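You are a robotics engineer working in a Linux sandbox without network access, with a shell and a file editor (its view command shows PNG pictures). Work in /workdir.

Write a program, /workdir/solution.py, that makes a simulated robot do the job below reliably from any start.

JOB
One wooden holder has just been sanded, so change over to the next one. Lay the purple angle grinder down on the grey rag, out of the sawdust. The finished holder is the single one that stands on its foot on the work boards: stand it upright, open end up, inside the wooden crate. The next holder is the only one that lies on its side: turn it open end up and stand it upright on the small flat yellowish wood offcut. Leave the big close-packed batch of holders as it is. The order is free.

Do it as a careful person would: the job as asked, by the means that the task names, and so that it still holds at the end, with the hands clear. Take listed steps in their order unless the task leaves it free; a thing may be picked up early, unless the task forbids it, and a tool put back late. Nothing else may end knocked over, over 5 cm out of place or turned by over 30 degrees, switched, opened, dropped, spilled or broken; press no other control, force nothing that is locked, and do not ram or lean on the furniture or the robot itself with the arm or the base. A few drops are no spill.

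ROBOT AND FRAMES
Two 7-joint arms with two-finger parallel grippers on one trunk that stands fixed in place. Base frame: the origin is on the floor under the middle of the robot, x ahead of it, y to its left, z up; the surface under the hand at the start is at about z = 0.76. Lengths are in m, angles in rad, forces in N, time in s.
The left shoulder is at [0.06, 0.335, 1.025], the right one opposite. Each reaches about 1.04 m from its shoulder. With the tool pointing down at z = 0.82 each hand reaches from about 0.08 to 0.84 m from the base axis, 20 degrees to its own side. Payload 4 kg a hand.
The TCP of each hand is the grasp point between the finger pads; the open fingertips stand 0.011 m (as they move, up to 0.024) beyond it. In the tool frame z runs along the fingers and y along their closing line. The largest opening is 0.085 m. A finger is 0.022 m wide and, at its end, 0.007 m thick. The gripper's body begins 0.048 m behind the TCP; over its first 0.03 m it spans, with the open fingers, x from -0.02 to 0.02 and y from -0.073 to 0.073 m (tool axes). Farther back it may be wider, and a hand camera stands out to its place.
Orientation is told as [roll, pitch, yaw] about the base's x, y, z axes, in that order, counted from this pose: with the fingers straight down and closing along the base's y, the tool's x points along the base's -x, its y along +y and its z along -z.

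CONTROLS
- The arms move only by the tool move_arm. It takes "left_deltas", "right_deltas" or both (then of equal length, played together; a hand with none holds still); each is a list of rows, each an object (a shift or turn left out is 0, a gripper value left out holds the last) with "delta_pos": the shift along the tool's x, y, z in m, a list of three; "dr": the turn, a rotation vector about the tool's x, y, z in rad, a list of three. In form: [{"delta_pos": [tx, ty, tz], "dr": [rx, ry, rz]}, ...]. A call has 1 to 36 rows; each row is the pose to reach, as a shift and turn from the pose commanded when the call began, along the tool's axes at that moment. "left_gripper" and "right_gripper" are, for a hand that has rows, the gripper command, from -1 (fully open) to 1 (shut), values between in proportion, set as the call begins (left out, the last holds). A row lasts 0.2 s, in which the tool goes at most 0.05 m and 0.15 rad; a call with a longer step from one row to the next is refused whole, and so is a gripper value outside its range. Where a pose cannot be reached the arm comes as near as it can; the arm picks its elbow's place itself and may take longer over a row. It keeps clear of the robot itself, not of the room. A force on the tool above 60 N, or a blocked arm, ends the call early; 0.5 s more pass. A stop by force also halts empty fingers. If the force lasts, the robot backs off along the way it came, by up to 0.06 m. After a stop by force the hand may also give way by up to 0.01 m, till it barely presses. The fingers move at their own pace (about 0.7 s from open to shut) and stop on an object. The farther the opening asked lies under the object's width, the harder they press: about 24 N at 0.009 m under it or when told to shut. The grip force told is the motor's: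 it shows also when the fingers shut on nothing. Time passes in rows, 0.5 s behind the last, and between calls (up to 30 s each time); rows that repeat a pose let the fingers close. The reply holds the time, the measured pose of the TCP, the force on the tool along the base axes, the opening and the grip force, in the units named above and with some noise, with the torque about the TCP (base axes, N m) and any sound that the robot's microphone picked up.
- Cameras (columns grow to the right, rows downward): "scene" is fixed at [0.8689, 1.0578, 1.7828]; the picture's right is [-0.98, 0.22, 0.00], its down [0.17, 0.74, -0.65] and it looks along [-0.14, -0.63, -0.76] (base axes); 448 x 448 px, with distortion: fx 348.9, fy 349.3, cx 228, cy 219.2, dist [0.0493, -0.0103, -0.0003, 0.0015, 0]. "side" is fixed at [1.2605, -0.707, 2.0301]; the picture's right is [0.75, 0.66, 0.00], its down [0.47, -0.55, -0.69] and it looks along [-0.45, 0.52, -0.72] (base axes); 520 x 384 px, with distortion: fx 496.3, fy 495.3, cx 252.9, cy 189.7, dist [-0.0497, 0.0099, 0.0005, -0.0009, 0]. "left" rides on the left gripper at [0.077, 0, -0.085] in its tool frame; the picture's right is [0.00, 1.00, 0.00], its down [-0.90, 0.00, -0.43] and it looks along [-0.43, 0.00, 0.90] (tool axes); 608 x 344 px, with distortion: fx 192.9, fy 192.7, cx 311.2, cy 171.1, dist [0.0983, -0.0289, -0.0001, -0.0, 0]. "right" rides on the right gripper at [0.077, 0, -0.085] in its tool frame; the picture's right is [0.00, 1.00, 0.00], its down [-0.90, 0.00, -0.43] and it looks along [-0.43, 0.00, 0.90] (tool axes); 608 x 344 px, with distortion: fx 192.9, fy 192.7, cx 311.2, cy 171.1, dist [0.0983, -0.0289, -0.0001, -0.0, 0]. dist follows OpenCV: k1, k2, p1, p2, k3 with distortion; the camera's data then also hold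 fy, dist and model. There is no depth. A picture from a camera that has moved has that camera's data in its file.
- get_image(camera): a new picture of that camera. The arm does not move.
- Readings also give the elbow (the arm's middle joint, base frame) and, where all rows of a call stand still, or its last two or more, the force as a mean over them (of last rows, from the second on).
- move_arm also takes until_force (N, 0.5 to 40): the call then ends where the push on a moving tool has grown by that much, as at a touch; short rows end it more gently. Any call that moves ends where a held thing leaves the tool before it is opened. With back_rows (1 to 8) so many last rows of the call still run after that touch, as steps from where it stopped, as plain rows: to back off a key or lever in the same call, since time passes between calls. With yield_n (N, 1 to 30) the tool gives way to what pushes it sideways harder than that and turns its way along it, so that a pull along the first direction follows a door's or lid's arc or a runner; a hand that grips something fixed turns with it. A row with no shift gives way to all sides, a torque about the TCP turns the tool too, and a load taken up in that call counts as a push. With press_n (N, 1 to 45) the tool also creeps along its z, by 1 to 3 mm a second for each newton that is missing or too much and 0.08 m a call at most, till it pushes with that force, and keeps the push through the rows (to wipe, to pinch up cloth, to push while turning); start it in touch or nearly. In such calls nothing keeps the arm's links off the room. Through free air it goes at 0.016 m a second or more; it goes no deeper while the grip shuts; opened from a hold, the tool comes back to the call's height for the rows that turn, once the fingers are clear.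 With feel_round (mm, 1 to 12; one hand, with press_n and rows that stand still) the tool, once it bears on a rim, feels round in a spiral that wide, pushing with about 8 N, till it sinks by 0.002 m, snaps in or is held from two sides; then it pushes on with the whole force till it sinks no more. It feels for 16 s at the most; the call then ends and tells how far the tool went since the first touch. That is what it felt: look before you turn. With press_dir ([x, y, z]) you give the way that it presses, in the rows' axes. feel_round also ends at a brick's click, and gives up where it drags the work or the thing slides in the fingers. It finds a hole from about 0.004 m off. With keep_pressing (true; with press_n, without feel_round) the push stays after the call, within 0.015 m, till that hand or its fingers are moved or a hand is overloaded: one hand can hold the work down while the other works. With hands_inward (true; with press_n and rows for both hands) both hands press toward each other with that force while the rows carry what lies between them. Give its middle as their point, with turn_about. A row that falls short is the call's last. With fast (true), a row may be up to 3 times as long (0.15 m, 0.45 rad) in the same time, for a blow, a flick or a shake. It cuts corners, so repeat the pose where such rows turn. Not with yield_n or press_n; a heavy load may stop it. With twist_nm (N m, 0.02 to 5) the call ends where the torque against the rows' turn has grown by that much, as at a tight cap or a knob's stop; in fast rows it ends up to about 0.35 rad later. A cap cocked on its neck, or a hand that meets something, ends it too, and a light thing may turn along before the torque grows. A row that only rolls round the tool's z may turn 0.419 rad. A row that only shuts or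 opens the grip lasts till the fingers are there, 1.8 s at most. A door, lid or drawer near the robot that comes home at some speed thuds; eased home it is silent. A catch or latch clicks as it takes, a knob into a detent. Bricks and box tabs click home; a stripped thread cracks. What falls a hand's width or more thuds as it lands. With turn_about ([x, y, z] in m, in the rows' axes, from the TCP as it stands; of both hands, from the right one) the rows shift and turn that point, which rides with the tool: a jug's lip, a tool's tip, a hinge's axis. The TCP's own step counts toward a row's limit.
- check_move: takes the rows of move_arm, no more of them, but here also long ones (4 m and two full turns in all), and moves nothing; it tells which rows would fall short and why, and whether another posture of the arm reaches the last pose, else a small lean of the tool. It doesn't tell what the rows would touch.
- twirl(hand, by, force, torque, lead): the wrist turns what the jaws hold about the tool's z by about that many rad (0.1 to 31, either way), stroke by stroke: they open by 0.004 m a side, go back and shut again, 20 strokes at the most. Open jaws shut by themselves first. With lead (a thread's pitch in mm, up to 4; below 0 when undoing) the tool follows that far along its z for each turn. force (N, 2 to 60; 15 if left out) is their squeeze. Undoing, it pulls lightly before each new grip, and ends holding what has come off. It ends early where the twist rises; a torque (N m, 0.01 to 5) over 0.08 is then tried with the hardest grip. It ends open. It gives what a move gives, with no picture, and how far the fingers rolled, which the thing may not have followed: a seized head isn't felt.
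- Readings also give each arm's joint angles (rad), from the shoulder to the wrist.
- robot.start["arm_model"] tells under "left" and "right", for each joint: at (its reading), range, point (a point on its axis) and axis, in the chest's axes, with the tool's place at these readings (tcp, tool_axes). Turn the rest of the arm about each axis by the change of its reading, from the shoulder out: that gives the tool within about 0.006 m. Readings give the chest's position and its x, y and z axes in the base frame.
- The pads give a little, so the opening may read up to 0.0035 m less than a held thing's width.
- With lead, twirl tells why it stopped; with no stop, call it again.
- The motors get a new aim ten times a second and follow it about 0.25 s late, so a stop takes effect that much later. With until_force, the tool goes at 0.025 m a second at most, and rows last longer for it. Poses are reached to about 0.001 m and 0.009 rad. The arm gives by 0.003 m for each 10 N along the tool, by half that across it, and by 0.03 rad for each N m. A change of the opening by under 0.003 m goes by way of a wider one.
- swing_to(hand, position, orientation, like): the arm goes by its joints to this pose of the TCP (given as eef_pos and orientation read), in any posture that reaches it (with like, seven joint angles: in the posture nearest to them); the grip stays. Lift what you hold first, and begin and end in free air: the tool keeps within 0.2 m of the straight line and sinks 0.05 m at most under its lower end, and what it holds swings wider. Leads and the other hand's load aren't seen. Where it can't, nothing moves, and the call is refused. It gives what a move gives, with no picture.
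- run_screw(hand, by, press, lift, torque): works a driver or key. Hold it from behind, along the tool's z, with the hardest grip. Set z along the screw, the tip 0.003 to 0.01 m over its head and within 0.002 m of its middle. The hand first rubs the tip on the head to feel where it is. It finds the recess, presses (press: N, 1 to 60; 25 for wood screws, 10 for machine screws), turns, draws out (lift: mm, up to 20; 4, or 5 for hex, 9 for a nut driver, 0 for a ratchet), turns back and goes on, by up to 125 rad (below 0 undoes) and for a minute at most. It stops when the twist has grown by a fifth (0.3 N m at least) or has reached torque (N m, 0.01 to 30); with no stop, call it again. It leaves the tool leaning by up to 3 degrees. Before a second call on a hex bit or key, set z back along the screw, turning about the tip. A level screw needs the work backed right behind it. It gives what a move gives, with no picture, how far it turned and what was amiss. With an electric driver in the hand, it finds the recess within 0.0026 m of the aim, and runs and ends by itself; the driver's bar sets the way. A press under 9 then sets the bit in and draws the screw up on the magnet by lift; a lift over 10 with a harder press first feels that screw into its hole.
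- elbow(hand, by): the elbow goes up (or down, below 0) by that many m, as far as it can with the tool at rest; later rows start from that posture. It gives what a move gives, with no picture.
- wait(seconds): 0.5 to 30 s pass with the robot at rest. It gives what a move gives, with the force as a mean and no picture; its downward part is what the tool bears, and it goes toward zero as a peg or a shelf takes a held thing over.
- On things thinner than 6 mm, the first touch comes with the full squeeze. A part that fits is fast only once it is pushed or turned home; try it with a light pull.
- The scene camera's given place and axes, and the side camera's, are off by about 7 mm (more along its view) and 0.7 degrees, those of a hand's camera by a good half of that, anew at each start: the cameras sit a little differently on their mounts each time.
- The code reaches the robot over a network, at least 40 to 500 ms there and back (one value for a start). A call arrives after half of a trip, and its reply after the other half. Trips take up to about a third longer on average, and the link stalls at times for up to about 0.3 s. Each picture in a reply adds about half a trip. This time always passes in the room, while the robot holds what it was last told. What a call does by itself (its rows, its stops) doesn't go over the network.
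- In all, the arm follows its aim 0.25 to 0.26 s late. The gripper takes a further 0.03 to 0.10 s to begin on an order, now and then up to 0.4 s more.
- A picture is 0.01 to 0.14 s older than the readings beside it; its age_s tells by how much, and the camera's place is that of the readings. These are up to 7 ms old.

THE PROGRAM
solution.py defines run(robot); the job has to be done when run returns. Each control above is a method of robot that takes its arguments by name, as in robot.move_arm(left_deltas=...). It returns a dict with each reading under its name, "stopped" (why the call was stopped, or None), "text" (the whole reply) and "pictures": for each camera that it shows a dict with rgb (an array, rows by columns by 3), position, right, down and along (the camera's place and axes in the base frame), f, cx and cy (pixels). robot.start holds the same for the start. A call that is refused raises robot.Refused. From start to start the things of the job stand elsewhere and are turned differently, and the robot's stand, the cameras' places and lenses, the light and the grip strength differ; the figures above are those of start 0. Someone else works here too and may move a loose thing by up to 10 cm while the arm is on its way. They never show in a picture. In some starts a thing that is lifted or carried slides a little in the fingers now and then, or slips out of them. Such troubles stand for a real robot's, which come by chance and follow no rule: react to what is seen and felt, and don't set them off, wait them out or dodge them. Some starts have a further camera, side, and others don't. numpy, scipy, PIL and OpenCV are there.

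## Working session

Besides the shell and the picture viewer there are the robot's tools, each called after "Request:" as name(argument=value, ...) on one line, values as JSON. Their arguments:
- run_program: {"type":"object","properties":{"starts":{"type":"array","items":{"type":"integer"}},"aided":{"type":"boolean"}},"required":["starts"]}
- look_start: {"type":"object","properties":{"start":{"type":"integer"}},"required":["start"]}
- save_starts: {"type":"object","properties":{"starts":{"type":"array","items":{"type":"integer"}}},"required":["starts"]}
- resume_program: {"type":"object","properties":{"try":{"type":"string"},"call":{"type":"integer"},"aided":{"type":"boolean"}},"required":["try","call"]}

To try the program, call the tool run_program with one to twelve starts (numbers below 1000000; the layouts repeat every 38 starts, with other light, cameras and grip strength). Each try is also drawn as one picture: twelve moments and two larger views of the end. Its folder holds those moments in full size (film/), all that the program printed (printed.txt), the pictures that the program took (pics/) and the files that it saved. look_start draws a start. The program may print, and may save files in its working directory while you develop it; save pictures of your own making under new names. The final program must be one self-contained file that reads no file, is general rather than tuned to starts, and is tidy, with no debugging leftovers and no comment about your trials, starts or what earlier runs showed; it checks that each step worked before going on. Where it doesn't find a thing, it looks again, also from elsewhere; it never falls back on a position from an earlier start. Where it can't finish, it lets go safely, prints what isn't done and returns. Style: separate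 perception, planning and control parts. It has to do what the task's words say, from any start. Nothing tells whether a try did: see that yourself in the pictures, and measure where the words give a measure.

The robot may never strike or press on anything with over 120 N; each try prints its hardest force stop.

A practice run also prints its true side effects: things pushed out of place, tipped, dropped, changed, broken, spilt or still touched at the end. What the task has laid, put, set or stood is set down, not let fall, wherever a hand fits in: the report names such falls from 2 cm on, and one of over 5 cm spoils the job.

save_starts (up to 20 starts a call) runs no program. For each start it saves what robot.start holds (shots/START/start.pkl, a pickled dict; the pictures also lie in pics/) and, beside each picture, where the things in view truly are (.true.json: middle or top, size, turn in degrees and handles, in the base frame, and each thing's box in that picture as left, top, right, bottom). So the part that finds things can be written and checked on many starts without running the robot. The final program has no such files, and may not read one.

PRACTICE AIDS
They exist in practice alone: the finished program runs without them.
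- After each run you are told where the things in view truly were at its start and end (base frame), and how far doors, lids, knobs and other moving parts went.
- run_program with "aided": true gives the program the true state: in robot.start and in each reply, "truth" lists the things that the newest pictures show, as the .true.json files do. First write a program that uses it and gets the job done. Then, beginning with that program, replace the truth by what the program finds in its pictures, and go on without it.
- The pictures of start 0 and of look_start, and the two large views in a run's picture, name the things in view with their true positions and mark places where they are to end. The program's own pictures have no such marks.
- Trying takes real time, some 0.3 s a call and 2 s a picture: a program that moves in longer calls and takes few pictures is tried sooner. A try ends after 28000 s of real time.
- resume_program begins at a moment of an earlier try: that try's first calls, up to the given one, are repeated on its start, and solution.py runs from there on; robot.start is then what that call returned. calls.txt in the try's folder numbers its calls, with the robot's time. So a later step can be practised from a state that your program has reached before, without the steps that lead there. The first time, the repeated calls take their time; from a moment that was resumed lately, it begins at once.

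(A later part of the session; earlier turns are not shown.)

```bash
cd /workdir && cat src/75_handling.py src/80_job.py dev/rec.py
```

```text
# =============================================================================
# Handling: taking, carrying and setting down, checked by sight and touch
# =============================================================================

HOVER = 0.030           # a holder is held this high over its place for a last look
HOLDING_WIDTH = 0.045   # fingers that have come closer than this hold nothing


def squared(in_hand):
    """A holder's pose in the tool's frame once the pads have squared and centred it."""
    across = np.argmax(np.abs(in_hand.R[1, :2]))
    axis = np.cross(in_hand.R[:, across] * np.sign(in_hand.R[1, across]), (0, 1, 0))
    sine = max(np.linalg.norm(axis), 1e-9)
    straightened = Pose(R=turn(axis / sine * np.arcsin(sine))) @ in_hand
    return Pose(straightened.p * (1, 0, 1), straightened.R)


class Handler:
    """The working hand, with what it holds."""

    def __init__(self, arm, lookout):
        self.arm, self.lookout = arm, lookout
        self.in_hand = None     # the held thing's pose in the tool's frame
        self.held_look = None

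    @property
    def scene(self):
        return self.lookout.scene

    @property
    def held(self):
        return self.lookout.held

    def load(self):
        if self.held is None:
            return None
        return balls_in(self.in_hand, GRINDER_BALLS if self.held == "grinder" else HOLDER_BALLS)

    def travel(self, goal, then=None, pace=1.0):
        self.arm.travel(self.arm.reach.within(goal), whole_hand(self.arm.width, self.load()),
                        self.scene.boxes(self.held), then, pace)

    def tool_for(self, target):
        return target @ self.in_hand.inverse()

    def still_holds(self):
        """Whether the thing is still between the fingers; notes where it is, or was last."""
        if self.held is not None:
            setattr(self.scene, self.held, self.arm.pose @ self.in_hand)
            if self.arm.width < HOLDING_WIDTH:
                self.lookout.held = None
        return self.held is not None

    def check_hold(self):
        name = self.held
        if not self.still_holds():
            raise Trouble(f"the {NAMES[name]} has slipped out of the fingers")

    def grasp(self, name, pick):
        """Shuts the fingers on a thing, after a last look at it."""
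        arm = self.arm
        grip = getattr(self.scene, name).inverse() @ pick
        self.travel(pick.backed(APPROACH), then=pick)
        if not self.lookout.confirm(name):
            raise Trouble(f"the {NAMES[name]} is no longer where it was")
        pick = getattr(self.scene, name) @ grip
        arm.move(pick.backed(0.07), 0.5)
        if arm.feel_towards(pick, 4.0):
            raise Trouble(f"the fingers touched something on the way to the {NAMES[name]}")
        arm.open_to(0.0)
        if not HOLDING_WIDTH < arm.width < MAX_OPENING - 0.005:
            raise Trouble(f"the fingers missed the {NAMES[name]}")
        self.lookout.held, self.in_hand = name, arm.pose.inverse() @ getattr(self.scene, name)

    def release(self):
        """Opens the fingers and backs out along them."""
        self.still_holds()
        self.arm.open_to(MAX_OPENING)
        self.lookout.held = None
        self.arm.move(self.arm.pose.backed(APPROACH), 0.4)

    def let_go_safely(self):
        """Frees the hand after trouble. A holder goes onto bare boards, else straight down onto what is below."""
        arm, name = self.arm, self.held
        if self.still_holds() and name != "grinder":
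            try:
                stance = "standing" if stance_of(getattr(self.scene, name)) == "standing" else "lying"
                self.put_holder(lambda reach, scene: resting_places(reach, scene, name, stance))
            except Trouble:
                if self.still_holds():
                    arm.feel_towards(arm.pose.shifted((self.scene.ground - arm.pose.p[2]) * UP), 4.0)
                    self.release()
        elif self.still_holds():
            self.lower_grinder()
            self.release()
        if arm.width < MAX_OPENING - 0.003:
            arm.open_to(MAX_OPENING)

    # ---- holders

    def look_at_held_holder(self):
        self.check_hold()
        arm = self.arm
        sighting = self.held_look.find(arm.look(), arm.pose, self.in_hand)
        if sighting.score < 0.22:
            raise Trouble("the holder's seat in the fingers is not seen")
        self.in_hand = arm.pose.inverse() @ sighting.pose

    def slide_holder(self, target):
        """Moves the held holder just clear of the boards, turned as it is, and sets it down again."""
        arm = self.arm
        end = arm.pose.shifted(target.p - getattr(self.scene, self.held).p)
        arm.shift(0.015 * UP, 0.3)
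        arm.move(end.shifted(0.015 * UP), 0.4)
        self.check_hold()
        arm.feel_towards(end.shifted(-0.015 * UP), 2.5, 0.08)
        self.release()

    def take_holder(self, name, pick):
        self.grasp(name, pick)
        self.in_hand = squared(self.in_hand)
        self.held_look = HeldHolder(self.arm.look(), self.arm.pose @ self.in_hand)
        self.arm.shift(HOVER * UP, 0.4)
        self.look_at_held_holder()

    def put_holder(self, places_of, support=None):
        """Sets the held holder down at the best of the places, after a look at their support."""
        def best_target():
            return plan_placing(self.arm.reach, self.scene, self.held, places_of(self.arm.reach, self.scene),
                                self.in_hand.inverse())

        if support is not None:
            self.look_at_support(support, self.tool_for(best_target()))
        for _ in range(3):
            target, seat = best_target(), self.in_hand
            self.travel(self.tool_for(target.shifted(HOVER * UP)), then=self.tool_for(target), pace=0.6)
            self.look_at_held_holder()
            if angle_between(seat, self.in_hand) < deg(5) and np.linalg.norm(seat.p - self.in_hand.p) < 0.008:
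                break
        self.set_down(target)

    def look_at_support(self, support, tool):
        arm = self.arm
        self.travel(plan_glance(arm.reach, self.scene, support, tool, whole_hand(arm.width, self.load()),
                                self.scene.boxes(self.held)), pace=0.8)
        self.look_at_held_holder()
        if not self.lookout.confirm(support, self.load()):
            self.lookout.locate(support, self.load())
            self.look_at_held_holder()

    def set_down(self, target):
        arm, name, tool = self.arm, self.held, self.tool_for(target)
        arm.move(tool.shifted(0.02 * UP), 0.4)
        touched = arm.feel_towards(tool.shifted(-0.012 * UP), 2.5, 0.08)
        self.check_hold()
        if not touched or arm.pose.p[2] - tool.p[2] > 0.012:
            arm.shift(HOVER * UP, 0.4)
            raise Trouble("the holder did not meet its support where it should")
        self.release()
        setattr(self.scene, name, target)

    # ---- crate

    def shift_crate(self, shift):
        """Slides the crate with the shut fingers, drawing or pushing it by its near wall."""
        arm, scene = self.arm, self.scene
        pulling = shift @ (arm.reach.shoulder - scene.crate.p) > 0
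        tool, way = hand_at_wall(arm.reach, scene, shift if pulling else -shift, pulling), unit(shift)
        arm.open_to(0.0)
        self.travel(tool.shifted(0.07 * UP), then=tool)
        if not self.lookout.confirm("crate") or arm.feel_towards(tool, 4.0):
            raise Trouble("the crate is no longer where it was")
        if not arm.feel_towards(tool.shifted(0.06 * way), 3.0, 0.1):
            raise Trouble("the fingers missed the crate's wall")
        with suppress(Trouble):
            arm.shift(shift + 0.008 * pulling * way, 0.2)
        arm.shift(-0.015 * way, 0.5)
        arm.shift(0.08 * UP, 0.5)
        arm.open_to(MAX_OPENING)

    # ---- grinder

    def slide_grinder(self, target):
        """Slides it along the boards, taking a part of its weight."""
        self.arm.shift((target.p - self.scene.grinder.p) * (1, 1, 0) + 0.003 * UP, 0.3)
        self.check_hold()
        self.lower_grinder()
        self.release()

    def carry_grinder(self, target):
        arm = self.arm
        arm.shift(GRINDER_CARRY_HEIGHT * UP, 0.3)
        self.check_hold()
        arm.move(self.tool_for(target).shifted(GRINDER_CARRY_HEIGHT * UP), 0.5)
        self.check_hold()
        self.lower_grinder()
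        self.release()

    def lower_grinder(self):
        """Lowers it until the hand is rid of its weight."""
        arm = self.arm
        lowest = self.scene.ground + GRINDER_LYING_HEIGHT - 0.012
        if arm.pose.p[2] > lowest + 0.035:
            arm.feel_towards(arm.pose.shifted((lowest - arm.pose.p[2]) * UP), 6.0, 0.12)
        for _ in range(40):
            if arm.force[2] > -1.5 or arm.pose.p[2] < lowest - 0.02:
                break
            arm.sink(np.clip(-arm.force[2] / 3500, 0.002, 0.004))


# =============================================================================
# The job
# =============================================================================

ROUNDS = 3
MOVES_PER_STEP = 7


@dataclass
class Step:
    thing: str
    goal: str
    advance: object     # makes one move towards the goal
    is_done: object


class Job:
    """The steps of the change-over, each carried on until the pictures show it done."""

    def __init__(self, robot):
        self.arm, self.idle_arm = Arm(robot, "left"), Arm(robot, "right")
        self.lookout = Lookout(self.arm)
        self.hand = Handler(self.arm, self.lookout)
        self.crate_drawn = np.zeros(3)
        self.steps = [
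            Step("finished", "the finished holder standing in the crate", self.move_finished, self.finished_in_crate),
            Step("crate", "the crate back in its place", self.push_crate_back, self.crate_in_place),
            Step("next", "the next holder standing on the offcut", self.move_next, self.next_on_offcut),
            Step("grinder", "the grinder lying on the rag", self.move_grinder, self.grinder_on_rag)]

    @property
    def scene(self):
        return self.lookout.scene

    def move_holder(self, name, places_of, support):
        hand, reach = self.hand, self.arm.reach
        transfer = plan_holder(reach, self.scene, name, places_of(reach, self.scene))
        if transfer.kind == "slide":
            hand.grasp(name, transfer.pick)
            hand.slide_holder(transfer.target)
            return self.lookout.locate(name)
        hand.take_holder(name, transfer.pick)
        if transfer.kind == "rest":
            hand.put_holder(lambda reach, scene: Places(Pose.stack([transfer.target]), np.zeros(1)))
        else:
            hand.put_holder(places_of, support)
        if not self.lookout.confirm(name):
            self.lookout.locate(name)

    def move_crate(self, shift):
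        scene, before = self.scene, self.scene.crate
        self.hand.shift_crate(shift)
        scene.crate = before.shifted(shift)
        self.lookout.locate("crate")
        self.crate_drawn += scene.crate.p - before.p
        if in_crate(before, scene.finished.p):
            scene.finished = scene.crate @ before.inverse() @ scene.finished

    def move_finished(self):
        shift = plan_crate_pull(self.arm.reach, self.scene)
        if shift.any():
            self.move_crate(shift)
        self.move_holder("finished", crate_places, "crate")

    def finished_in_crate(self):
        return stance_of(self.scene.finished) == "standing" and in_crate(self.scene.crate, self.scene.finished.p)

    def push_crate_back(self):
        self.move_crate(-self.crate_drawn)

    def crate_in_place(self):
        return np.linalg.norm(self.crate_drawn) < 0.025

    def move_next(self):
        self.move_holder("next", offcut_places, "offcut")

    def next_on_offcut(self):
        holder = self.scene.next
        return (stance_of(holder) == "standing" and gap(holder.p, self.scene.offcut.p) < 0.015
                and holder.p[2] - HOLDER_HALF > self.scene.ground + OFFCUT_HEIGHT / 2)

    def move_grinder(self):
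        transfer = plan_grinder(self.arm.reach, self.scene)
        self.hand.grasp("grinder", transfer.pick)
        if transfer.kind == "slide":
            self.hand.slide_grinder(transfer.target)
        else:
            self.hand.carry_grinder(transfer.target)
        self.lookout.locate("grinder")
        self.lookout.locate_rag()

    def grinder_on_rag(self):
        return gap(self.scene.grinder.p, rag_middle(self.scene.rag)) < 0.055

    def work_on(self, step):
        for _ in range(MOVES_PER_STEP):
            if step.is_done():
                return
            try:
                step.advance()
            except NoPlan as trouble:
                print(f"Putting off {step.goal}: {trouble}.")
                return self.hand.let_go_safely()
            except Trouble as trouble:
                print(f"Trying again for {step.goal}: {trouble}.")
                self.hand.let_go_safely()
                self.lookout.locate(step.thing)

    def undone(self):
        return [step for step in self.steps if self.scene is None or not step.is_done()]

    def work(self):
        for arm in (self.arm, self.idle_arm):
            arm.move(arm.high(arm.pose))
        for arm in (self.idle_arm, self.arm):
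            arm.swing(arm.home)
        self.lookout.survey()
        for _ in range(ROUNDS):
            for step in self.steps:
                try:
                    self.work_on(step)
                except Trouble as trouble:
                    print(f"Putting off {step.goal}: {trouble}.")
            for name in ("next", "finished"):
                self.lookout.inspect(name)
            if not self.undone():
                return

    def run(self):
        try:
            self.work()
        except Trouble as trouble:
            print(f"Giving up: {trouble}.")
        if self.scene is not None:
            with suppress(Trouble):
                self.hand.let_go_safely()
                self.hand.travel(self.arm.home)
        for step in self.undone():
            print(f"Not done: {step.goal}.")


def run(robot):
    Job(robot).run()


# ---- dev tail: record calls
import pickle as _pk
class _Rec:
    def __init__(self, robot):
        self._r=robot; self.start=robot.start; self.Refused=robot.Refused; self.log=[]; self.truth=list(robot.start.get('truth') or []); self.t=0; self.last=[]
    def __getattr__(self,name):
        f=getattr(self._r,name)
        def call(**kw):
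            try: r=f(**kw)
            except self._r.Refused as e:
                self.log.append((name,kw,str(e))); print('   REFUSED',name,e); raise
            self.log.append((name,kw,r)); self.t=r.get('time_s',self.t)
            if r.get('truth'): self.truth=list(r['truth'])+self.truth; self.last=list(r['truth'])
            if r.get('stopped') and 'until_force' not in kw: print('   STOP',len(self.log),name,r['stopped'])
            if name=='check_move' and any('fall short' in k for k in r): print('   CHECK',len(self.log),r['text'][28:150].replace('\n',' '))
            for k in r:
                if 'sound' in k or 'heard' in k: print('   SOUND',len(self.log),k,r[k])
            return r
        return call
def tr(truth,name,f=lambda t:True):
    for t in truth:
        if t['name']==name and f(t): return t
def ld(tool): return f"({tool.p[0]:.3f},{tool.p[1]:.3f},{tool.p[2]:.3f} h{np.degrees(heading_of(tool.z)):.0f} l{np.degrees(np.arccos(np.clip(-tool.z[2],-1,1))):.0f}{'^' if tool.R[2,0]>0 else 'v'})"
_run=run
def run(robot):
    rec=_Rec(robot); _R[0]=rec
    try: _run(rec)
    finally: _pk.dump(dict(start=dict(robot.start),log=rec.log),open('log.pkl','wb'))
def _trace():
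    import time
    def err(name,pose,rec):
        key={'finished':'rough wooden holder','next':'rough wooden holder','offcut':'wood offcut','grinder':'angle grinder','crate':'crate'}[name]
        T=[t for t in rec.last if t['name']==key]
        if not T: return ''
        c=lambda t:np.array(t.get('centre',t.get('top')))
        t=min(T,key=lambda t:np.linalg.norm(c(t)-pose.p))
        return f" err{np.round((pose.p-c(t))*1000).astype(int).tolist()} tilt {np.degrees(np.arccos(np.clip(pose.z[2],-1,1))):.0f}/{t.get('tilt')}"
    def wrapm(cls,m,fmt):
        f=getattr(cls,m)
        def g(self,*a,**k):
            r=f(self,*a,**k); print(f'{len(_R[0].log):4d}',m,fmt(self,r,*a,**k)); return r
        setattr(cls,m,g)
    def wrapf(n,fmt):
        f=globals()[n]
        def g(*a,**k):
            r=f(*a,**k); s=fmt(r,*a,**k)
            if s is not None: print(f'{len(_R[0].log):4d}',n,s)
            return r
        globals()[n]=g
    sure=trusted
    def _sure(name,s):
        print(f'{len(_R[0].log):4d} see',name,None if s is None else f'{s.score:.2f} {s.pose.p.round(3)}'+err(name,s.pose,_R[0])); return sure(name,s)
    globals()['trusted']=_sure
    wrapm(Model,'track',lambda self,r,v,p,c=None:f"{r.score:.2f} d{np.round((r.pose.p-p.p)*1000).astype(int).tolist()}"+err({id(CRATE_WIRES):'crate',id(OFFCUT_WIRES):'offcut',id(GRINDER_BODY):'grinder'}.get(id(self),'next'),r.pose,_R[0]))
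    wrapm(HeldHolder,'find',lambda self,r,v,t,h:f"{r.score:.2f} d{np.round((r.pose.p-(t@h).p)*1000).astype(int).tolist()} {np.degrees(angle_between(r.pose,t@h)):.0f}deg"+err('next',r.pose,_R[0]))
    wrapf('plan_holder',lambda r,re,S,n,*a:f'{ld(r.pick)} skew {np.degrees(np.arccos(np.abs((r.pick.inverse()@getattr(S,n)).R[1,:2]).max().clip(0,1))):.0f} -> {r.target.p.round(3)} {r.kind}')
    wrapf('plan_grinder',lambda r,*a:f'{ld(r.pick)} -> {r.target.p.round(3)} {r.kind}')
    wrapf('plan_crate_pull',lambda r,*a:r.round(3) if r.any() else None)
    wrapf('find_rag',lambda r,*a:None if r is None else f'{r.mean(0).round(3)} area {len(r)*16e-6:.3f}')
    wrapm(Arm,'feel_towards',lambda self,r,g,*a:f'{r} left {np.linalg.norm(g.p-self.pose.p)*1000:.0f}mm {ld(self.pose)}')
    wrapm(Handler,'grasp',lambda self,r,n,p:f'{self.arm.width}')
    wrapm(Arm,'swing',lambda self,r,g:ld(g))
_R=[None]; _trace()
import builtins as _b
_out=open('trace.txt','w')
def print(*a):
    _b.print(*a,file=_out,flush=True)
    if str(a[0]).startswith(('Putt','Giv','Try','Not','   STOP','   REF','   SOU')): _b.print(len(_R[0].log),*a)
```

Request:
run_program(starts=[2,4,5,22], aided=true)

```text
start 2: the program ran to its end; ended at 462 s after 295 calls; force stops 0; side effects: none; picture: runs/012_start2/film.png
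truly, at the start (base frame, m): angle grinder middle [0.764, -0.038, 0.816], turned -4.0 degrees; grey rag middle [0.6, 0.189, 0.795]; rough wooden holder middle [0.764, 0.227, 0.841], turned -122.0 degrees; crate top [0.97, 0.626, 0.794], turned -115.0 degrees; rough wooden holder middle [0.635, 0.82, 0.814], turned -160.0 degrees; wood offcut middle [0.403, 0.776, 0.793], turned -135.0 degrees; speed dial middle [0.689, -0.068, 0.807], turned to 90.0 degrees (shut 0.0, open 180.0)
truly, at the end (base frame, m): angle grinder middle [0.612, 0.158, 0.817], turned 47.0 degrees; grey rag middle [0.601, 0.19, 0.79]; rough wooden holder middle [0.931, 0.586, 0.853], turned -72.0 degrees; crate top [0.952, 0.619, 0.794], turned -120.0 degrees; rough wooden holder middle [0.4, 0.776, 0.863], turned -165.0 degrees; wood offcut middle [0.403, 0.776, 0.793], turned -135.0 degrees; sanded wooden holder middle [0.453, -0.454, 0.819], turned 91.0 degrees; sanded wooden holder middle [0.381, -0.44, 0.819], turned -89.0 degrees; sanded wooden holder middle [0.456, -0.535, 0.819], turned 0.0 degrees; sanded wooden holder middle [0.529, -0.461, 0.819], turned -180.0 degrees; sanded wooden holder middle [0.453, -0.374, 0.819], turned 179.0 degrees; sanded wooden holder middle [0.384, -0.526, 0.819], turned 0.0 degrees; sanded wooden holder middle [0.533, -0.537, 0.819], turned -90.0 degrees; sanded wooden holder middle [0.461, -0.613, 0.819], turned -91.0 degrees; sanded wooden holder middle [0.605, -0.452, 0.819], turned -90.0 degrees; sanded wooden holder middle [0.388, -0.607, 0.819], turned -90.0 degrees
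truly, parts that move: speed dial turns from 0 (shut) to 180 (open) degrees: 90 at the start, 90 to 90 on the way, 90 at the end; sanding pad turns from 0 (shut) to 360 (open) degrees: -0 at the start, -238.3 to -0 on the way, -236.6 at the end; grinder switch slides from 0 (shut) to 12 (open) mm: -0 at the start, -0 to -0 on the way, -0 at the end; spindle lock button slides from 0 (shut) to 4 (open) mm: -0 at the start, -0 to -0 on the way, -0 at the end

start 4: the program ran to its end; ended at 1408 s after 903 calls; force stops 0; side effects: crate was pushed out of place; picture: runs/012_start4/film.png
truly, at the start (base frame, m): angle grinder middle [0.814, 0.013, 0.816], turned -4.0 degrees; grey rag middle [0.65, 0.239, 0.795]; rough wooden holder middle [0.859, 0.193, 0.841], turned -52.0 degrees; crate top [1.042, 0.579, 0.794], turned 105.0 degrees; rough wooden holder middle [0.685, 0.87, 0.814], turned -160.0 degrees; wood offcut middle [0.45, 0.657, 0.793], turned -62.0 degrees; sanded wooden holder middle [0.506, -0.485, 0.819], turned 0.0 degrees; sanded wooden holder middle [0.503, -0.404, 0.819], turned 91.0 degrees; sanded wooden holder middle [0.579, -0.411, 0.819], turned -180.0 degrees; sanded wooden holder middle [0.583, -0.487, 0.819], turned -90.0 degrees; sanded wooden holder middle [0.434, -0.476, 0.819], turned 0.0 degrees; sanded wooden holder middle [0.431, -0.39, 0.819], turned -89.0 degrees; sanded wooden holder middle [0.511, -0.563, 0.819], turned -91.0 degrees; sanded wooden holder middle [0.503, -0.324, 0.819], turned 179.0 degrees; sanded wooden holder middle [0.438, -0.557, 0.819], turned -90.0 degrees; sanded wooden holder middle [0.59, -0.57, 0.819], turned 180.0 degrees
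truly, at the end (base frame, m): angle grinder middle [0.646, 0.194, 0.817], turned 47.0 degrees; grey rag middle [0.648, 0.239, 0.79]; rough wooden holder middle [0.993, 0.581, 0.853], turned -65.0 degrees; crate top [0.976, 0.572, 0.794], turned 116.0 degrees; rough wooden holder middle [0.449, 0.652, 0.863], turned -175.0 degrees; wood offcut middle [0.45, 0.657, 0.793], turned -62.0 degrees; sanded wooden holder middle [0.434, -0.476, 0.819], turned 0.0 degrees; sanded wooden holder middle [0.506, -0.485, 0.819], turned 0.0 degrees; sanded wooden holder middle [0.431, -0.39, 0.819], turned -89.0 degrees; sanded wooden holder middle [0.503, -0.404, 0.819], turned 91.0 degrees; sanded wooden holder middle [0.438, -0.557, 0.819], turned -90.0 degrees; sanded wooden holder middle [0.511, -0.563, 0.819], turned -91.0 degrees; sanded wooden holder middle [0.583, -0.487, 0.819], turned -90.0 degrees; sanded wooden holder middle [0.579, -0.411, 0.819], turned -180.0 degrees; sanded wooden holder middle [0.503, -0.324, 0.819], turned 179.0 degrees; sanded wooden holder middle [0.435, -0.634, 0.819], turned 89.0 degrees
truly, parts that move: sanding pad turns from 0 (shut) to 360 (open) degrees: -0 at the start, -186.9 to -0 on the way, -186.2 at the end; grinder switch slides from 0 (shut) to 12 (open) mm: -0 at the start, -0 to -0 on the way, -0 at the end; speed dial turns from 0 (shut) to 180 (open) degrees: 90 at the start, 90 to 90 on the way, 90 at the end; spindle lock button slides from 0 (shut) to 4 (open) mm: -0 at the start, -0 to -0 on the way, -0 at the end
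121    STOP 121 move_arm stopped in row 13 (left hand): the arm was blocked (hand on something outside); the commanded pose is now the measured one
159 Trying again for the crate back in its place: the crate is no longer where it was.
213 Trying again for the crate back in its place: the fingers missed the crate's wall.
677 Trying again for the crate back in its place: the fingers missed the crate's wall.
766 Trying again for the crate back in its place: the fingers missed the crate's wall.
789 Trying again for the crate back in its place: the fingers missed the crate's wall.
872 Trying again for the crate back in its place: the fingers missed the crate's wall.
903 Not done: the crate back in its place.

start 5: the program ran to its end; ended at 811 s after 470 calls; force stops 0; side effects: none; picture: runs/012_start5/film.png
truly, at the start (base frame, m): angle grinder middle [0.764, -0.037, 0.816], turned -4.0 degrees; grey rag middle [0.6, 0.189, 0.795]; rough wooden holder middle [0.897, 0.29, 0.841], turned -140.0 degrees; crate top [0.664, 0.545, 0.794], turned 176.0 degrees; rough wooden holder middle [0.635, 0.82, 0.814], turned -160.0 degrees; wood offcut middle [0.375, 0.643, 0.793], turned 64.0 degrees; wooden crate middle [0.664, 0.545, 0.887], turned 176.0 degrees; sanded wooden holder middle [0.381, -0.44, 0.819], turned -89.0 degrees; sanded wooden holder middle [0.453, -0.454, 0.819], turned 91.0 degrees; sanded wooden holder middle [0.453, -0.374, 0.819], turned 179.0 degrees; sanded wooden holder middle [0.384, -0.526, 0.819], turned 0.0 degrees; sanded wooden holder middle [0.456, -0.535, 0.819], turned 0.0 degrees; sanded wooden holder middle [0.529, -0.461, 0.819], turned -180.0 degrees; sanded wooden holder middle [0.533, -0.537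, 0.819], turned -90.0 degrees; sanded wooden holder middle [0.388, -0.607, 0.819], turned -90.0 degrees; sanded wooden holder middle [0.461, -0.613, 0.819], turned -91.0 degrees
truly, at the end (base frame, m): angle grinder middle [0.605, 0.15, 0.817], turned 47.0 degrees; grey rag middle [0.6, 0.19, 0.79]; rough wooden holder middle [0.67, 0.546, 0.853], turned 109.0 degrees; crate top [0.664, 0.545, 0.794], turned 176.0 degrees; rough wooden holder middle [0.374, 0.646, 0.863], turned 64.0 degrees; wood offcut middle [0.375, 0.643, 0.793], turned 64.0 degrees; sanded wooden holder middle [0.453, -0.454, 0.819], turned 91.0 degrees; sanded wooden holder middle [0.381, -0.44, 0.819], turned -89.0 degrees; sanded wooden holder middle [0.456, -0.535, 0.819], turned 0.0 degrees; sanded wooden holder middle [0.529, -0.461, 0.819], turned -180.0 degrees; sanded wooden holder middle [0.453, -0.374, 0.819], turned 179.0 degrees; sanded wooden holder middle [0.384, -0.526, 0.819], turned 0.0 degrees; sanded wooden holder middle [0.533, -0.537, 0.819], turned -90.0 degrees; sanded wooden holder middle [0.461, -0.613, 0.819], turned -91.0 degrees; wooden crate middle [0.664, 0.545, 0.887], turned 176.0 degrees; sanded wooden holder middle [0.605, -0.452, 0.819], turned -90.0 degrees
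truly, parts that move: sanding pad turns from 0 (shut) to 360 (open) degrees: -0 at the start, -200.5 to 0.2 on the way, -199.7 at the end; grinder switch slides from 0 (shut) to 12 (open) mm: -0 at the start, -0 to -0 on the way, -0 at the end; speed dial turns from 0 (shut) to 180 (open) degrees: 90 at the start, 90 to 90 on the way, 90 at the end; spindle lock button slides from 0 (shut) to 4 (open) mm: -0 at the start, -0 to -0 on the way, -0 at the end
62    STOP 62 move_arm stopped in row 7 (left hand): the held thing left the tool; the commanded pose is now the measured one
62 Trying again for the finished holder standing in the crate: the arm was stopped: stopped in row 7 (left hand): the held thing left the tool; the commanded pose is now the measured one.
91    STOP 91 move_arm stopped in row 8 (left hand): the held thing left the tool; the commanded pose is now the measured one
91    SOUND 91 heard thud
91 Trying again for the finished holder standing in the crate: the arm was stopped: stopped in row 8 (left hand): the held thing left the tool; the commanded pose is now the measured one.
176 Trying again for the finished holder standing in the crate: the holder did not meet its support where it should.
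306 Trying again for the next holder standing on the offcut: the holder cannot be put there as it is held.
314    STOP 314 move_arm stopped in row 6 (left hand): the held thing left the tool; the commanded pose is now the measured one

start 22: the program ran to its end; ended at 818 s after 505 calls; force stops 0; side effects: none; picture: runs/012_start22/film.png
truly, at the start (base frame, m): angle grinder middle [0.814, -0.038, 0.816], turned -4.0 degrees; grey rag middle [0.65, 0.189, 0.795]; rough wooden holder middle [0.928, 0.226, 0.841], turned -32.0 degrees; crate top [0.911, 0.599, 0.794], turned -92.0 degrees; rough wooden holder middle [0.685, 0.82, 0.814], turned -160.0 degrees; wood offcut middle [0.428, 0.756, 0.793], turned -27.0 degrees; speed dial middle [0.739, -0.068, 0.807], turned to 90.0 degrees (shut 0.0, open 180.0)
truly, at the end (base frame, m): angle grinder middle [0.65, 0.163, 0.817], turned -61.0 degrees; grey rag middle [0.65, 0.192, 0.79]; rough wooden holder middle [0.859, 0.502, 0.853], turned 115.0 degrees; crate top [0.911, 0.599, 0.794], turned -92.0 degrees; rough wooden holder middle [0.429, 0.751, 0.863], turned -176.0 degrees; wood offcut middle [0.428, 0.756, 0.793], turned -27.0 degrees; sanded wooden holder middle [0.431, -0.44, 0.819], turned -89.0 degrees; sanded wooden holder middle [0.503, -0.454, 0.819], turned 91.0 degrees; sanded wooden holder middle [0.434, -0.526, 0.819], turned 0.0 degrees; sanded wooden holder middle [0.506, -0.535, 0.819], turned 0.0 degrees; sanded wooden holder middle [0.503, -0.374, 0.819], turned 179.0 degrees; sanded wooden holder middle [0.579, -0.461, 0.819], turned -180.0 degrees; sanded wooden holder middle [0.438, -0.607, 0.819], turned -90.0 degrees; sanded wooden holder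 middle [0.583, -0.537, 0.819], turned -90.0 degrees; sanded wooden holder middle [0.511, -0.613, 0.819], turned -91.0 degrees; sanded wooden holder middle [0.655, -0.452, 0.819], turned -90.0 degrees
truly, parts that move: speed dial turns from 0 (shut) to 180 (open) degrees: 90 at the start, 90 to 90 on the way, 90 at the end; sanding pad turns from 0 (shut) to 360 (open) degrees: -0 at the start, -280.3 to -0 on the way, -280.2 at the end; grinder switch slides from 0 (shut) to 12 (open) mm: -0 at the start, -0 to -0 on the way, -0 at the end; spindle lock button slides from 0 (shut) to 4 (open) mm: -0 at the start, -0 to -0 on the way, -0 at the end
55    STOP 55 move_arm stopped in row 11 (left hand): the held thing left the tool; the commanded pose is now the measured one
55    SOUND 55 heard thud
55 Trying again for the finished holder standing in the crate: the arm was stopped: stopped in row 11 (left hand): the held thing left the tool; the commanded pose is now the measured one.
285 Putting off the finished holder standing in the crate: the holder cannot be gripped where it is.
398    STOP 398 move_arm stopped in row 9 (left hand): the held thing left the tool; the commanded pose is now the measured one
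398 Trying again for the finished holder standing in the crate: the arm was stopped: stopped in row 9 (left hand): the held thing left the tool; the commanded pose is now the measured one.
479    STOP 479 move_arm stopped in row 10 (left hand): the held thing left the tool; the commanded pose is now the measured one
479    SOUND 479 heard thud
479 Trying again for the finished holder standing in the crate: the arm was stopped: stopped in row 10 (left hand): the held thing left the tool; the commanded pose is now the measured one.
```

```bash
cd /workdir && cat runs/012_start2/trace.txt; echo ------; cat runs/012_start4/trace.txt | head -150
```

```text
   3 swing (0.450,-0.460,1.200 h0 l30^)
   4 swing (0.450,0.460,1.200 h0 l30^)
  36 see crate 0.53 [0.967 0.626 0.785] err[-3, 0, -9] tilt 0/None
  36 find_rag [0.606 0.162] area 0.039
  36 see finished 0.50 [0.764 0.229 0.844] err[0, 2, 3] tilt 0/0
  36 see next 0.50 [0.635 0.822 0.817] err[0, 2, 3] tilt 87/87
  36 see offcut 0.71 [0.402 0.776 0.785] err[-2, 0, -8] tilt 0/0
  36 see grinder 0.68 [ 0.762 -0.036  0.819] err[-3, 2, 3] tilt 10/97
  36 plan_crate_pull [-0.09   0.043  0.   ]
  43 track 0.40 d[1, 0, 0] err[-2, 0, -9] tilt 0/None
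  44 feel_towards False left 2mm (0.893,0.661,0.979 h25 l45^)
  45 feel_towards True left 51mm (0.884,0.665,0.979 h25 l45^)
  68 see crate 0.47 [0.903 0.647 0.785] err[-1, 1, -9] tilt 0/None
  68 plan_holder (0.764,0.229,0.886 h-32 l40^) skew 0 -> [0.91  0.62  0.856] place
  76 track 0.48 d[0, 0, 0] err[0, 1, 3] tilt 0/0
  78 feel_towards False left 1mm (0.763,0.227,0.885 h-32 l40^)
  79 grasp 0.0691
  82 find 0.55 d[-1, 0, 0] 0deg err[-1, 1, 3] tilt 0/0
  87 find 0.46 d[3, 1, -1] 2deg err[-1, 0, 1] tilt 1/2
  88 track 0.48 d[0, 0, 0] err[-1, 1, -9] tilt 0/None
  92 find 0.48 d[4, 1, 2] 5deg err[0, 0, 2] tilt 5/5
  96 find 0.47 d[0, 0, 1] 1deg err[0, 0, 3] tilt 1/1
  98 feel_towards True left 11mm (0.881,0.612,0.895 h18 l34^)
 101 track 0.58 d[0, 0, 0] err[0, 0, 3] tilt 0/0
 110 track 0.45 d[-2, 0, 0] err[-3, 2, -9] tilt 0/None
 111 feel_towards False left 0mm (0.744,0.736,0.977 h5 l30^)
 112 feel_towards True left 46mm (0.757,0.732,0.976 h5 l30^)
 128 see crate 0.52 [0.95  0.618 0.785] err[-2, -1, -9] tilt 0/None
 128 plan_holder (0.644,0.797,0.826 h110 l33^) skew 0 -> [0.584 0.692 0.817] rest
 134 track 0.45 d[0, -1, 0] err[0, 1, 3] tilt 87/87
 136 feel_towards False left 1mm (0.643,0.796,0.825 h109 l32^)
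 137 grasp 0.0634
 140 find 0.58 d[0, 0, -1] 1deg err[0, 1, 2] tilt 88/87
 146 find 0.58 d[0, 1, 0] 0deg err[0, 1, 2] tilt 87/86
 148 feel_towards True left 11mm (0.585,0.665,0.825 h90 l33^)
 151 track 0.46 d[0, -1, 0] err[0, 1, 3] tilt 87/87
 151 plan_holder (0.584,0.691,0.817 h-90 l7v) skew 0 -> [0.402 0.776 0.866] place
 155 track 0.43 d[1, 1, 0] err[1, 3, 3] tilt 87/87
 157 feel_towards False left 1mm (0.586,0.693,0.817 h-90 l7v)
 158 grasp 0.0685
 161 find 0.57 d[0, -1, -2] 0deg err[1, 1, 1] tilt 87/87
 164 find 0.46 d[0, -1, -1] 0deg err[0, 0, 1] tilt 55/55
 165 track 0.69 d[-1, -2, 0] err[-2, -1, -8] tilt 0/0
 175 find 0.47 d[0, 0, 0] 0deg err[1, 0, 1] tilt 1/0
 177 feel_towards True left 10mm (0.402,0.772,0.866 h105 l80^)
 180 track 0.39 d[0, -1, 0] err[1, -3, 3] tilt 0/0
 180 plan_grinder (0.727,-0.032,0.819 h-7 l15^) -> [ 0.563 -0.01   0.819] slide
 190 track 0.64 d[4, -5, 0] err[2, -2, 3] tilt 10/97
 192 feel_towards False left 1mm (0.730,-0.039,0.818 h-3 l15^)
 193 grasp 0.0635
 219 see grinder 0.59 [ 0.56  -0.013  0.819] err[-1, -1, 3] tilt 0/97
 228 find_rag [0.606 0.16 ] area 0.038
 228 plan_grinder (0.590,-0.014,0.819 h-2 l15^) -> [0.606 0.15  0.819] place
 235 track 0.48 d[-10, -5, 0] err[-11, -5, 3] tilt 0/97
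 237 feel_towards False left 1mm (0.580,-0.020,0.819 h-3 l15^)
 238 grasp 0.0646
 241 feel_towards True left 26mm (0.626,0.174,0.832 h49 l15^)
 266 see grinder 0.62 [0.613 0.158 0.819] err[1, 0, 2] tilt 40/97
 277 find_rag [0.612 0.176] area 0.027
 284 track 0.43 d[0, 4, 0] err[1, 1, 3] tilt 0/0
 289 track 0.55 d[2, 3, 0] err[1, 1, 3] tilt 0/0
------
   3 swing (0.450,-0.460,1.200 h0 l30^)
   4 swing (0.450,0.460,1.200 h0 l30^)
  35 see crate 0.58 [1.038 0.576 0.783] err[-4, -3, -11] tilt 0/None
  35 find_rag [0.655 0.206] area 0.037
  35 see finished 0.59 [0.858 0.192 0.842] err[-1, -2, 1] tilt 0/0
  35 see next 0.51 [0.684 0.869 0.815] err[-1, -1, 1] tilt 87/87
  35 see offcut 0.75 [0.449 0.652 0.783] err[-1, -5, -10] tilt 0/0
  35 see grinder 0.67 [0.809 0.01  0.817] err[-5, -3, 1] tilt 10/97
  35 plan_crate_pull [-0.174 -0.046  0.   ]
  44 track 0.40 d[0, 0, 0] err[-3, -3, -11] tilt 0/None
  45 feel_towards False left 1mm (0.971,0.558,0.975 h15 l50^)
  46 feel_towards True left 38mm (0.950,0.552,0.976 h15 l50^)
  66 see crate 0.54 [0.875 0.533 0.783] err[-2, -3, -11] tilt 0/None
  66 plan_holder (0.858,0.192,0.884 h38 l35^) skew 0 -> [0.894 0.538 0.854] place
  75 track 0.54 d[0, -1, 0] err[-1, -3, 1] tilt 0/0
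  77 feel_towards False left 1mm (0.858,0.190,0.885 h38 l35^)
  78 grasp 0.0689
  81 find 0.57 d[0, 0, 0] 0deg err[-1, -1, 1] tilt 0/0
  86 find 0.52 d[0, 0, 1] 0deg err[-1, -1, 2] tilt 0/1
  87 track 0.56 d[0, 1, 0] err[-2, -2, -11] tilt 0/None
  93 find 0.54 d[0, 0, 0] 0deg err[-1, -1, 2] tilt 0/1
  95 feel_towards True left 14mm (0.894,0.541,0.896 h14 l35^)
  98 track 0.64 d[0, 0, 0] err[-1, -3, 1] tilt 0/0
 107 track 0.45 d[1, 2, 0] err[0, 0, -11] tilt 0/None
 108 feel_towards False left 0mm (0.703,0.488,0.975 h15 l15^)
 109 feel_towards True left 47mm (0.717,0.490,0.975 h15 l15^)
   STOP 121 move_arm stopped in row 13 (left hand): the arm was blocked (hand on something outside); the commanded pose is now the measured one
 121 see crate 0.53 [0.954 0.554 0.783] err[5, 0, -11] tilt 0/None
 128 track 0.36 d[-8, -5, 0] err[2, -4, -11] tilt 0/None
 129 feel_towards False left 2mm (0.770,0.506,0.974 h15 l15^)
 130 feel_towards True left 47mm (0.782,0.510,0.975 h15 l15^)
 148 swing (0.832,0.450,1.180 h54 l60^)
 151 see crate 0.38 [0.956 0.554 0.783] err[29, 0, -11] tilt 0/None
 158 track 0.25 d[-10, -6, 0] err[19, -6, -11] tilt 0/None
 159 feel_towards True left 27mm (0.771,0.494,1.002 h19 l15^)
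Trying again for the crate back in its place: the crate is no longer where it was.
 178 see crate 0.52 [0.925 0.552 0.783] err[-2, -3, -11] tilt 0/None
 183 track 0.45 d[3, 1, 0] err[1, -3, -11] tilt 0/None
 184 feel_towards False left 1mm (0.765,0.476,0.974 h26 l15^)
 185 feel_towards True left 45mm (0.778,0.480,0.974 h26 l15^)
 206 see crate 0.52 [0.946 0.559 0.783] err[-2, -3, -11] tilt 0/None
 211 track 0.42 d[2, -1, 0] err[0, -4, -11] tilt 0/None
 212 feel_towards False left 1mm (0.776,0.477,0.975 h26 l15^)
 213 feel_towards False left 33mm (0.801,0.484,0.974 h26 l15^)
Trying again for the crate back in its place: the fingers missed the crate's wall.
 229 see crate 0.53 [0.946 0.561 0.783] err[-2, -1, -11] tilt 0/None
 236 track 0.41 d[0, 2, 0] err[-2, 1, -11] tilt 0/None
 237 feel_towards False left 2mm (0.773,0.480,0.974 h26 l15^)
 238 feel_towards True left 33mm (0.800,0.485,0.975 h26 l15^)
 259 see crate 0.52 [0.947 0.56  0.783] err[-2, -3, -11] tilt 0/None
 264 track 0.41 d[1, -1, 0] err[-1, -4, -11] tilt 0/None
 265 feel_towards False left 1mm (0.774,0.479,0.975 h26 l15^)
 266 feel_towards True left 33mm (0.802,0.485,0.975 h26 l15^)
 287 see crate 0.52 [0.947 0.56  0.783] err[-2, -3, -11] tilt 0/None
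 287 plan_holder (0.692,0.846,0.825 h78 l26^) skew 14 -> [0.585 0.883 0.815] slide
 295 track 0.47 d[1, 0, 0] err[0, 0, 1] tilt 87/87
 297 feel_towards False left 1mm (0.694,0.846,0.825 h77 l26^)
 298 grasp 0.0632
 301 feel_towards True left 15mm (0.596,0.860,0.830 h77 l26^)
 322 see next 0.56 [0.595 0.885 0.815] err[0, 0, 1] tilt 87/87
 322 plan_holder (0.598,0.860,0.825 h99 l23^) skew 0 -> [0.424 0.852 0.815] rest
 327 track 0.49 d[1, 1, 0] err[1, 1, 1] tilt 87/87
 329 feel_towards False left 1mm (0.600,0.861,0.825 h100 l23^)
 330 grasp 0.0631
 333 find 0.58 d[0, 0, -1] 0deg err[0, 0, 1] tilt 87/87
 338 find 0.50 d[0, 0, 1] 1deg err[0, 0, 1] tilt 86/87
 340 feel_towards True left 12mm (0.424,0.827,0.826 h90 l22^)
 343 track 0.48 d[1, 0, 0] err[1, 0, 1] tilt 87/87
 343 plan_holder (0.425,0.852,0.815 h-91 l7v) skew 0 -> [0.449 0.652 0.864] place
 347 track 0.48 d[0, 0, 0] err[1, 0, 1] tilt 87/87
 349 feel_towards False left 1mm (0.425,0.852,0.815 h-92 l7v)
 350 grasp 0.0698
 353 find 0.57 d[0, -2, -1] 1deg err[0, -2, 0] tilt 88/87
 360 find 0.44 d[0, 1, 2] 1deg err[-1, -1, 1] tilt 55/55
 361 track 0.72 d[1, -1, 0] err[0, -6, -10] tilt 0/0
 375 find 0.41 d[0, 1, 0] 0deg err[0, -1, 0] tilt 0/1
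 377 feel_towards True left 11mm (0.450,0.648,0.864 h95 l80^)
 380 track 0.44 d[0, -1, 0] err[1, -2, 1] tilt 0/0
 380 plan_grinder (0.774,0.014,0.817 h-7 l20^) -> [0.569 0.01  0.817] slide
 393 track 0.68 d[3, 0, 0] err[-2, -3, 1] tilt 10/97
 395 feel_towards False left 1mm (0.777,0.014,0.817 h-6 l20^)
 396 grasp 0.0636
 421 see grinder 0.59 [0.571 0.007 0.817] err[-1, -5, 1] tilt 0/97
 432 find_rag [0.654 0.206] area 0.037
 432 plan_grinder (0.601,0.006,0.817 h-2 l20^) -> [0.644 0.186 0.817] place
 438 track 0.55 d[-7, -3, 0] err[-9, -8, 1] tilt 0/97
 440 feel_towards False left 1mm (0.593,0.002,0.817 h-3 l20^)
 441 grasp 0.0646
 444 feel_towards True left 14mm (0.664,0.210,0.819 h48 l20^)
 470 see grinder 0.63 [0.646 0.191 0.817] err[0, -3, 0] tilt 50/98
 481 find_rag [0.651 0.203] area 0.026
 486 track 0.48 d[0, 1, 0] err[1, -1, 1] tilt 0/0
 489 track 0.22 d[-3, 9, 0] err[27, 5, 1] tilt 0/0
 498 see finished 0.61 [0.967 0.57  0.854] err[0, -2, 1] tilt 0/0
 503 track 0.40 d[2, -1, 0] err[0, -4, -11] tilt 0/None
 504 feel_towards False left 2mm (0.775,0.478,0.976 h26 l15^)
 505 feel_towards True left 33mm (0.802,0.485,0.974 h26 l15^)
 526 see crate 0.51 [0.949 0.561 0.783] err[0, -2, -11] tilt 0/None
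 533 track 0.48 d[0, -1, 0] err[0, -3, -11] tilt 0/None
 534 feel_towards False left 2mm (0.790,0.483,0.975 h25 l20^)
 535 feel_towards True left 49mm (0.799,0.486,0.975 h25 l20^)
 556 see crate 0.53 [0.972 0.568 0.783] err[-2, -4, -11] tilt 0/None
 561 track 0.41 d[-1, 0, 0] err[-3, -4, -11] tilt 0/None
 562 feel_towards False left 1mm (0.803,0.483,0.975 h26 l20^)
 563 feel_towards True left 35mm (0.827,0.489,0.975 h26 l19^)
 584 see crate 0.52 [0.972 0.568 0.783] err[-2, -4, -11] tilt 0/None
 589 track 0.39 d[1, 0, 0] err[-1, -3, -11] tilt 0/None
 590 feel_towards False left 1mm (0.801,0.483,0.975 h26 l20^)
 591 feel_towards True left 34mm (0.827,0.489,0.974 h26 l20^)
 612 see crate 0.54 [0.972 0.569 0.783] err[-2, -3, -11] tilt 0/None
 617 track 0.40 d[0, 0, 0] err[-2, -3, -11] tilt 0/None
 618 feel_towards False left 1mm (0.802,0.485,0.975 h26 l20^)
 619 feel_towards True left 34mm (0.827,0.488,0.974 h26 l20^)
 640 see crate 0.54 [0.972 0.568 0.783] err[-2, -4, -11] tilt 0/None
 645 track 0.43 d[1, -2, 0] err[-1, -5, -11] tilt 0/None
 646 feel_towards False left 1mm (0.801,0.485,0.976 h27 l20^)
 647 feel_towards True left 34mm (0.827,0.489,0.974 h27 l20^)
 668 see crate 0.53 [0.973 0.569 0.783] err[-2, -3, -11] tilt 0/None
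 675 track 0.46 d[0, 0, 0] err[-2, -3, -11] tilt 0/None
 676 feel_towards False left 1mm (0.800,0.483,0.974 h27 l20^)
 677 feel_towards False left 30mm (0.829,0.489,0.976 h25 l20^)
Trying again for the crate back in its place: the fingers missed the crate's wall.
 693 see crate 0.54 [0.974 0.569 0.783] err[-1, -3, -11] tilt 0/None
 698 track 0.48 d[0, 0, 0] err[1, -1, 1] tilt 0/0
 701 track 0.58 d[0, 1, 0] err[1, -1, 1] tilt 0/0
 706 track 0.47 d[0, -1, 0] err[-1, -5, -11] tilt 0/None
 707 feel_towards False left 1mm (0.799,0.483,0.976 h25 l20^)
 708 feel_towards True left 30mm (0.829,0.488,0.975 h27 l20^)
 729 see crate 0.53 [0.974 0.569 0.783] err[-1, -3, -11] tilt 0/None
 734 track 0.46 d[-1, 0, 0] err[-2, -3, -11] tilt 0/None
 735 feel_towards False left 1mm (0.799,0.482,0.975 h26 l20^)
 736 feel_towards True left 30mm (0.829,0.488,0.973 h26 l20^)
 759 see crate 0.53 [0.973 0.569 0.783] err[-2, -3, -11] tilt 0/None
 764 track 0.40 d[2, 0, 0] err[0, -3, -11] tilt 0/None
 765 feel_towards False left 1mm (0.803,0.485,0.975 h27 l20^)
 766 feel_towards False left 34mm (0.828,0.490,0.975 h26 l20^)
Trying again for the crate back in its place: the fingers missed the crate's wall.
 782 see crate 0.54 [0.974 0.569 0.783] err[-1, -3, -11] tilt 0/None
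 787 track 0.44 d[-1, 0, 0] err[-2, -3, -11] tilt 0/None
 788 feel_towards False left 2mm (0.801,0.483,0.973 h27 l20^)
 789 feel_towards False left 31mm (0.829,0.488,0.975 h26 l20^)
Trying again for the crate back in its place: the fingers missed the crate's wall.
 809 see crate 0.53 [0.974 0.569 0.783] err[-1, -3, -11] tilt 0/None
 814 track 0.46 d[0, -2, 0] err[-1, -5, -11] tilt 0/None
 815 feel_towards False left 1mm (0.799,0.484,0.975 h26 l20^)
 816 feel_towards True left 30mm (0.829,0.488,0.975 h26 l20^)
 837 see crate 0.53 [0.973 0.569 0.783] err[-2, -3, -11] tilt 0/None
 842 track 0.47 d[-1, 0, 0] err[-3, -3, -11] tilt 0/None
 843 feel_towards False left 1mm (0.799,0.483,0.976 h26 l20^)
 844 feel_towards True left 30mm (0.829,0.488,0.974 h28 l20^)
```

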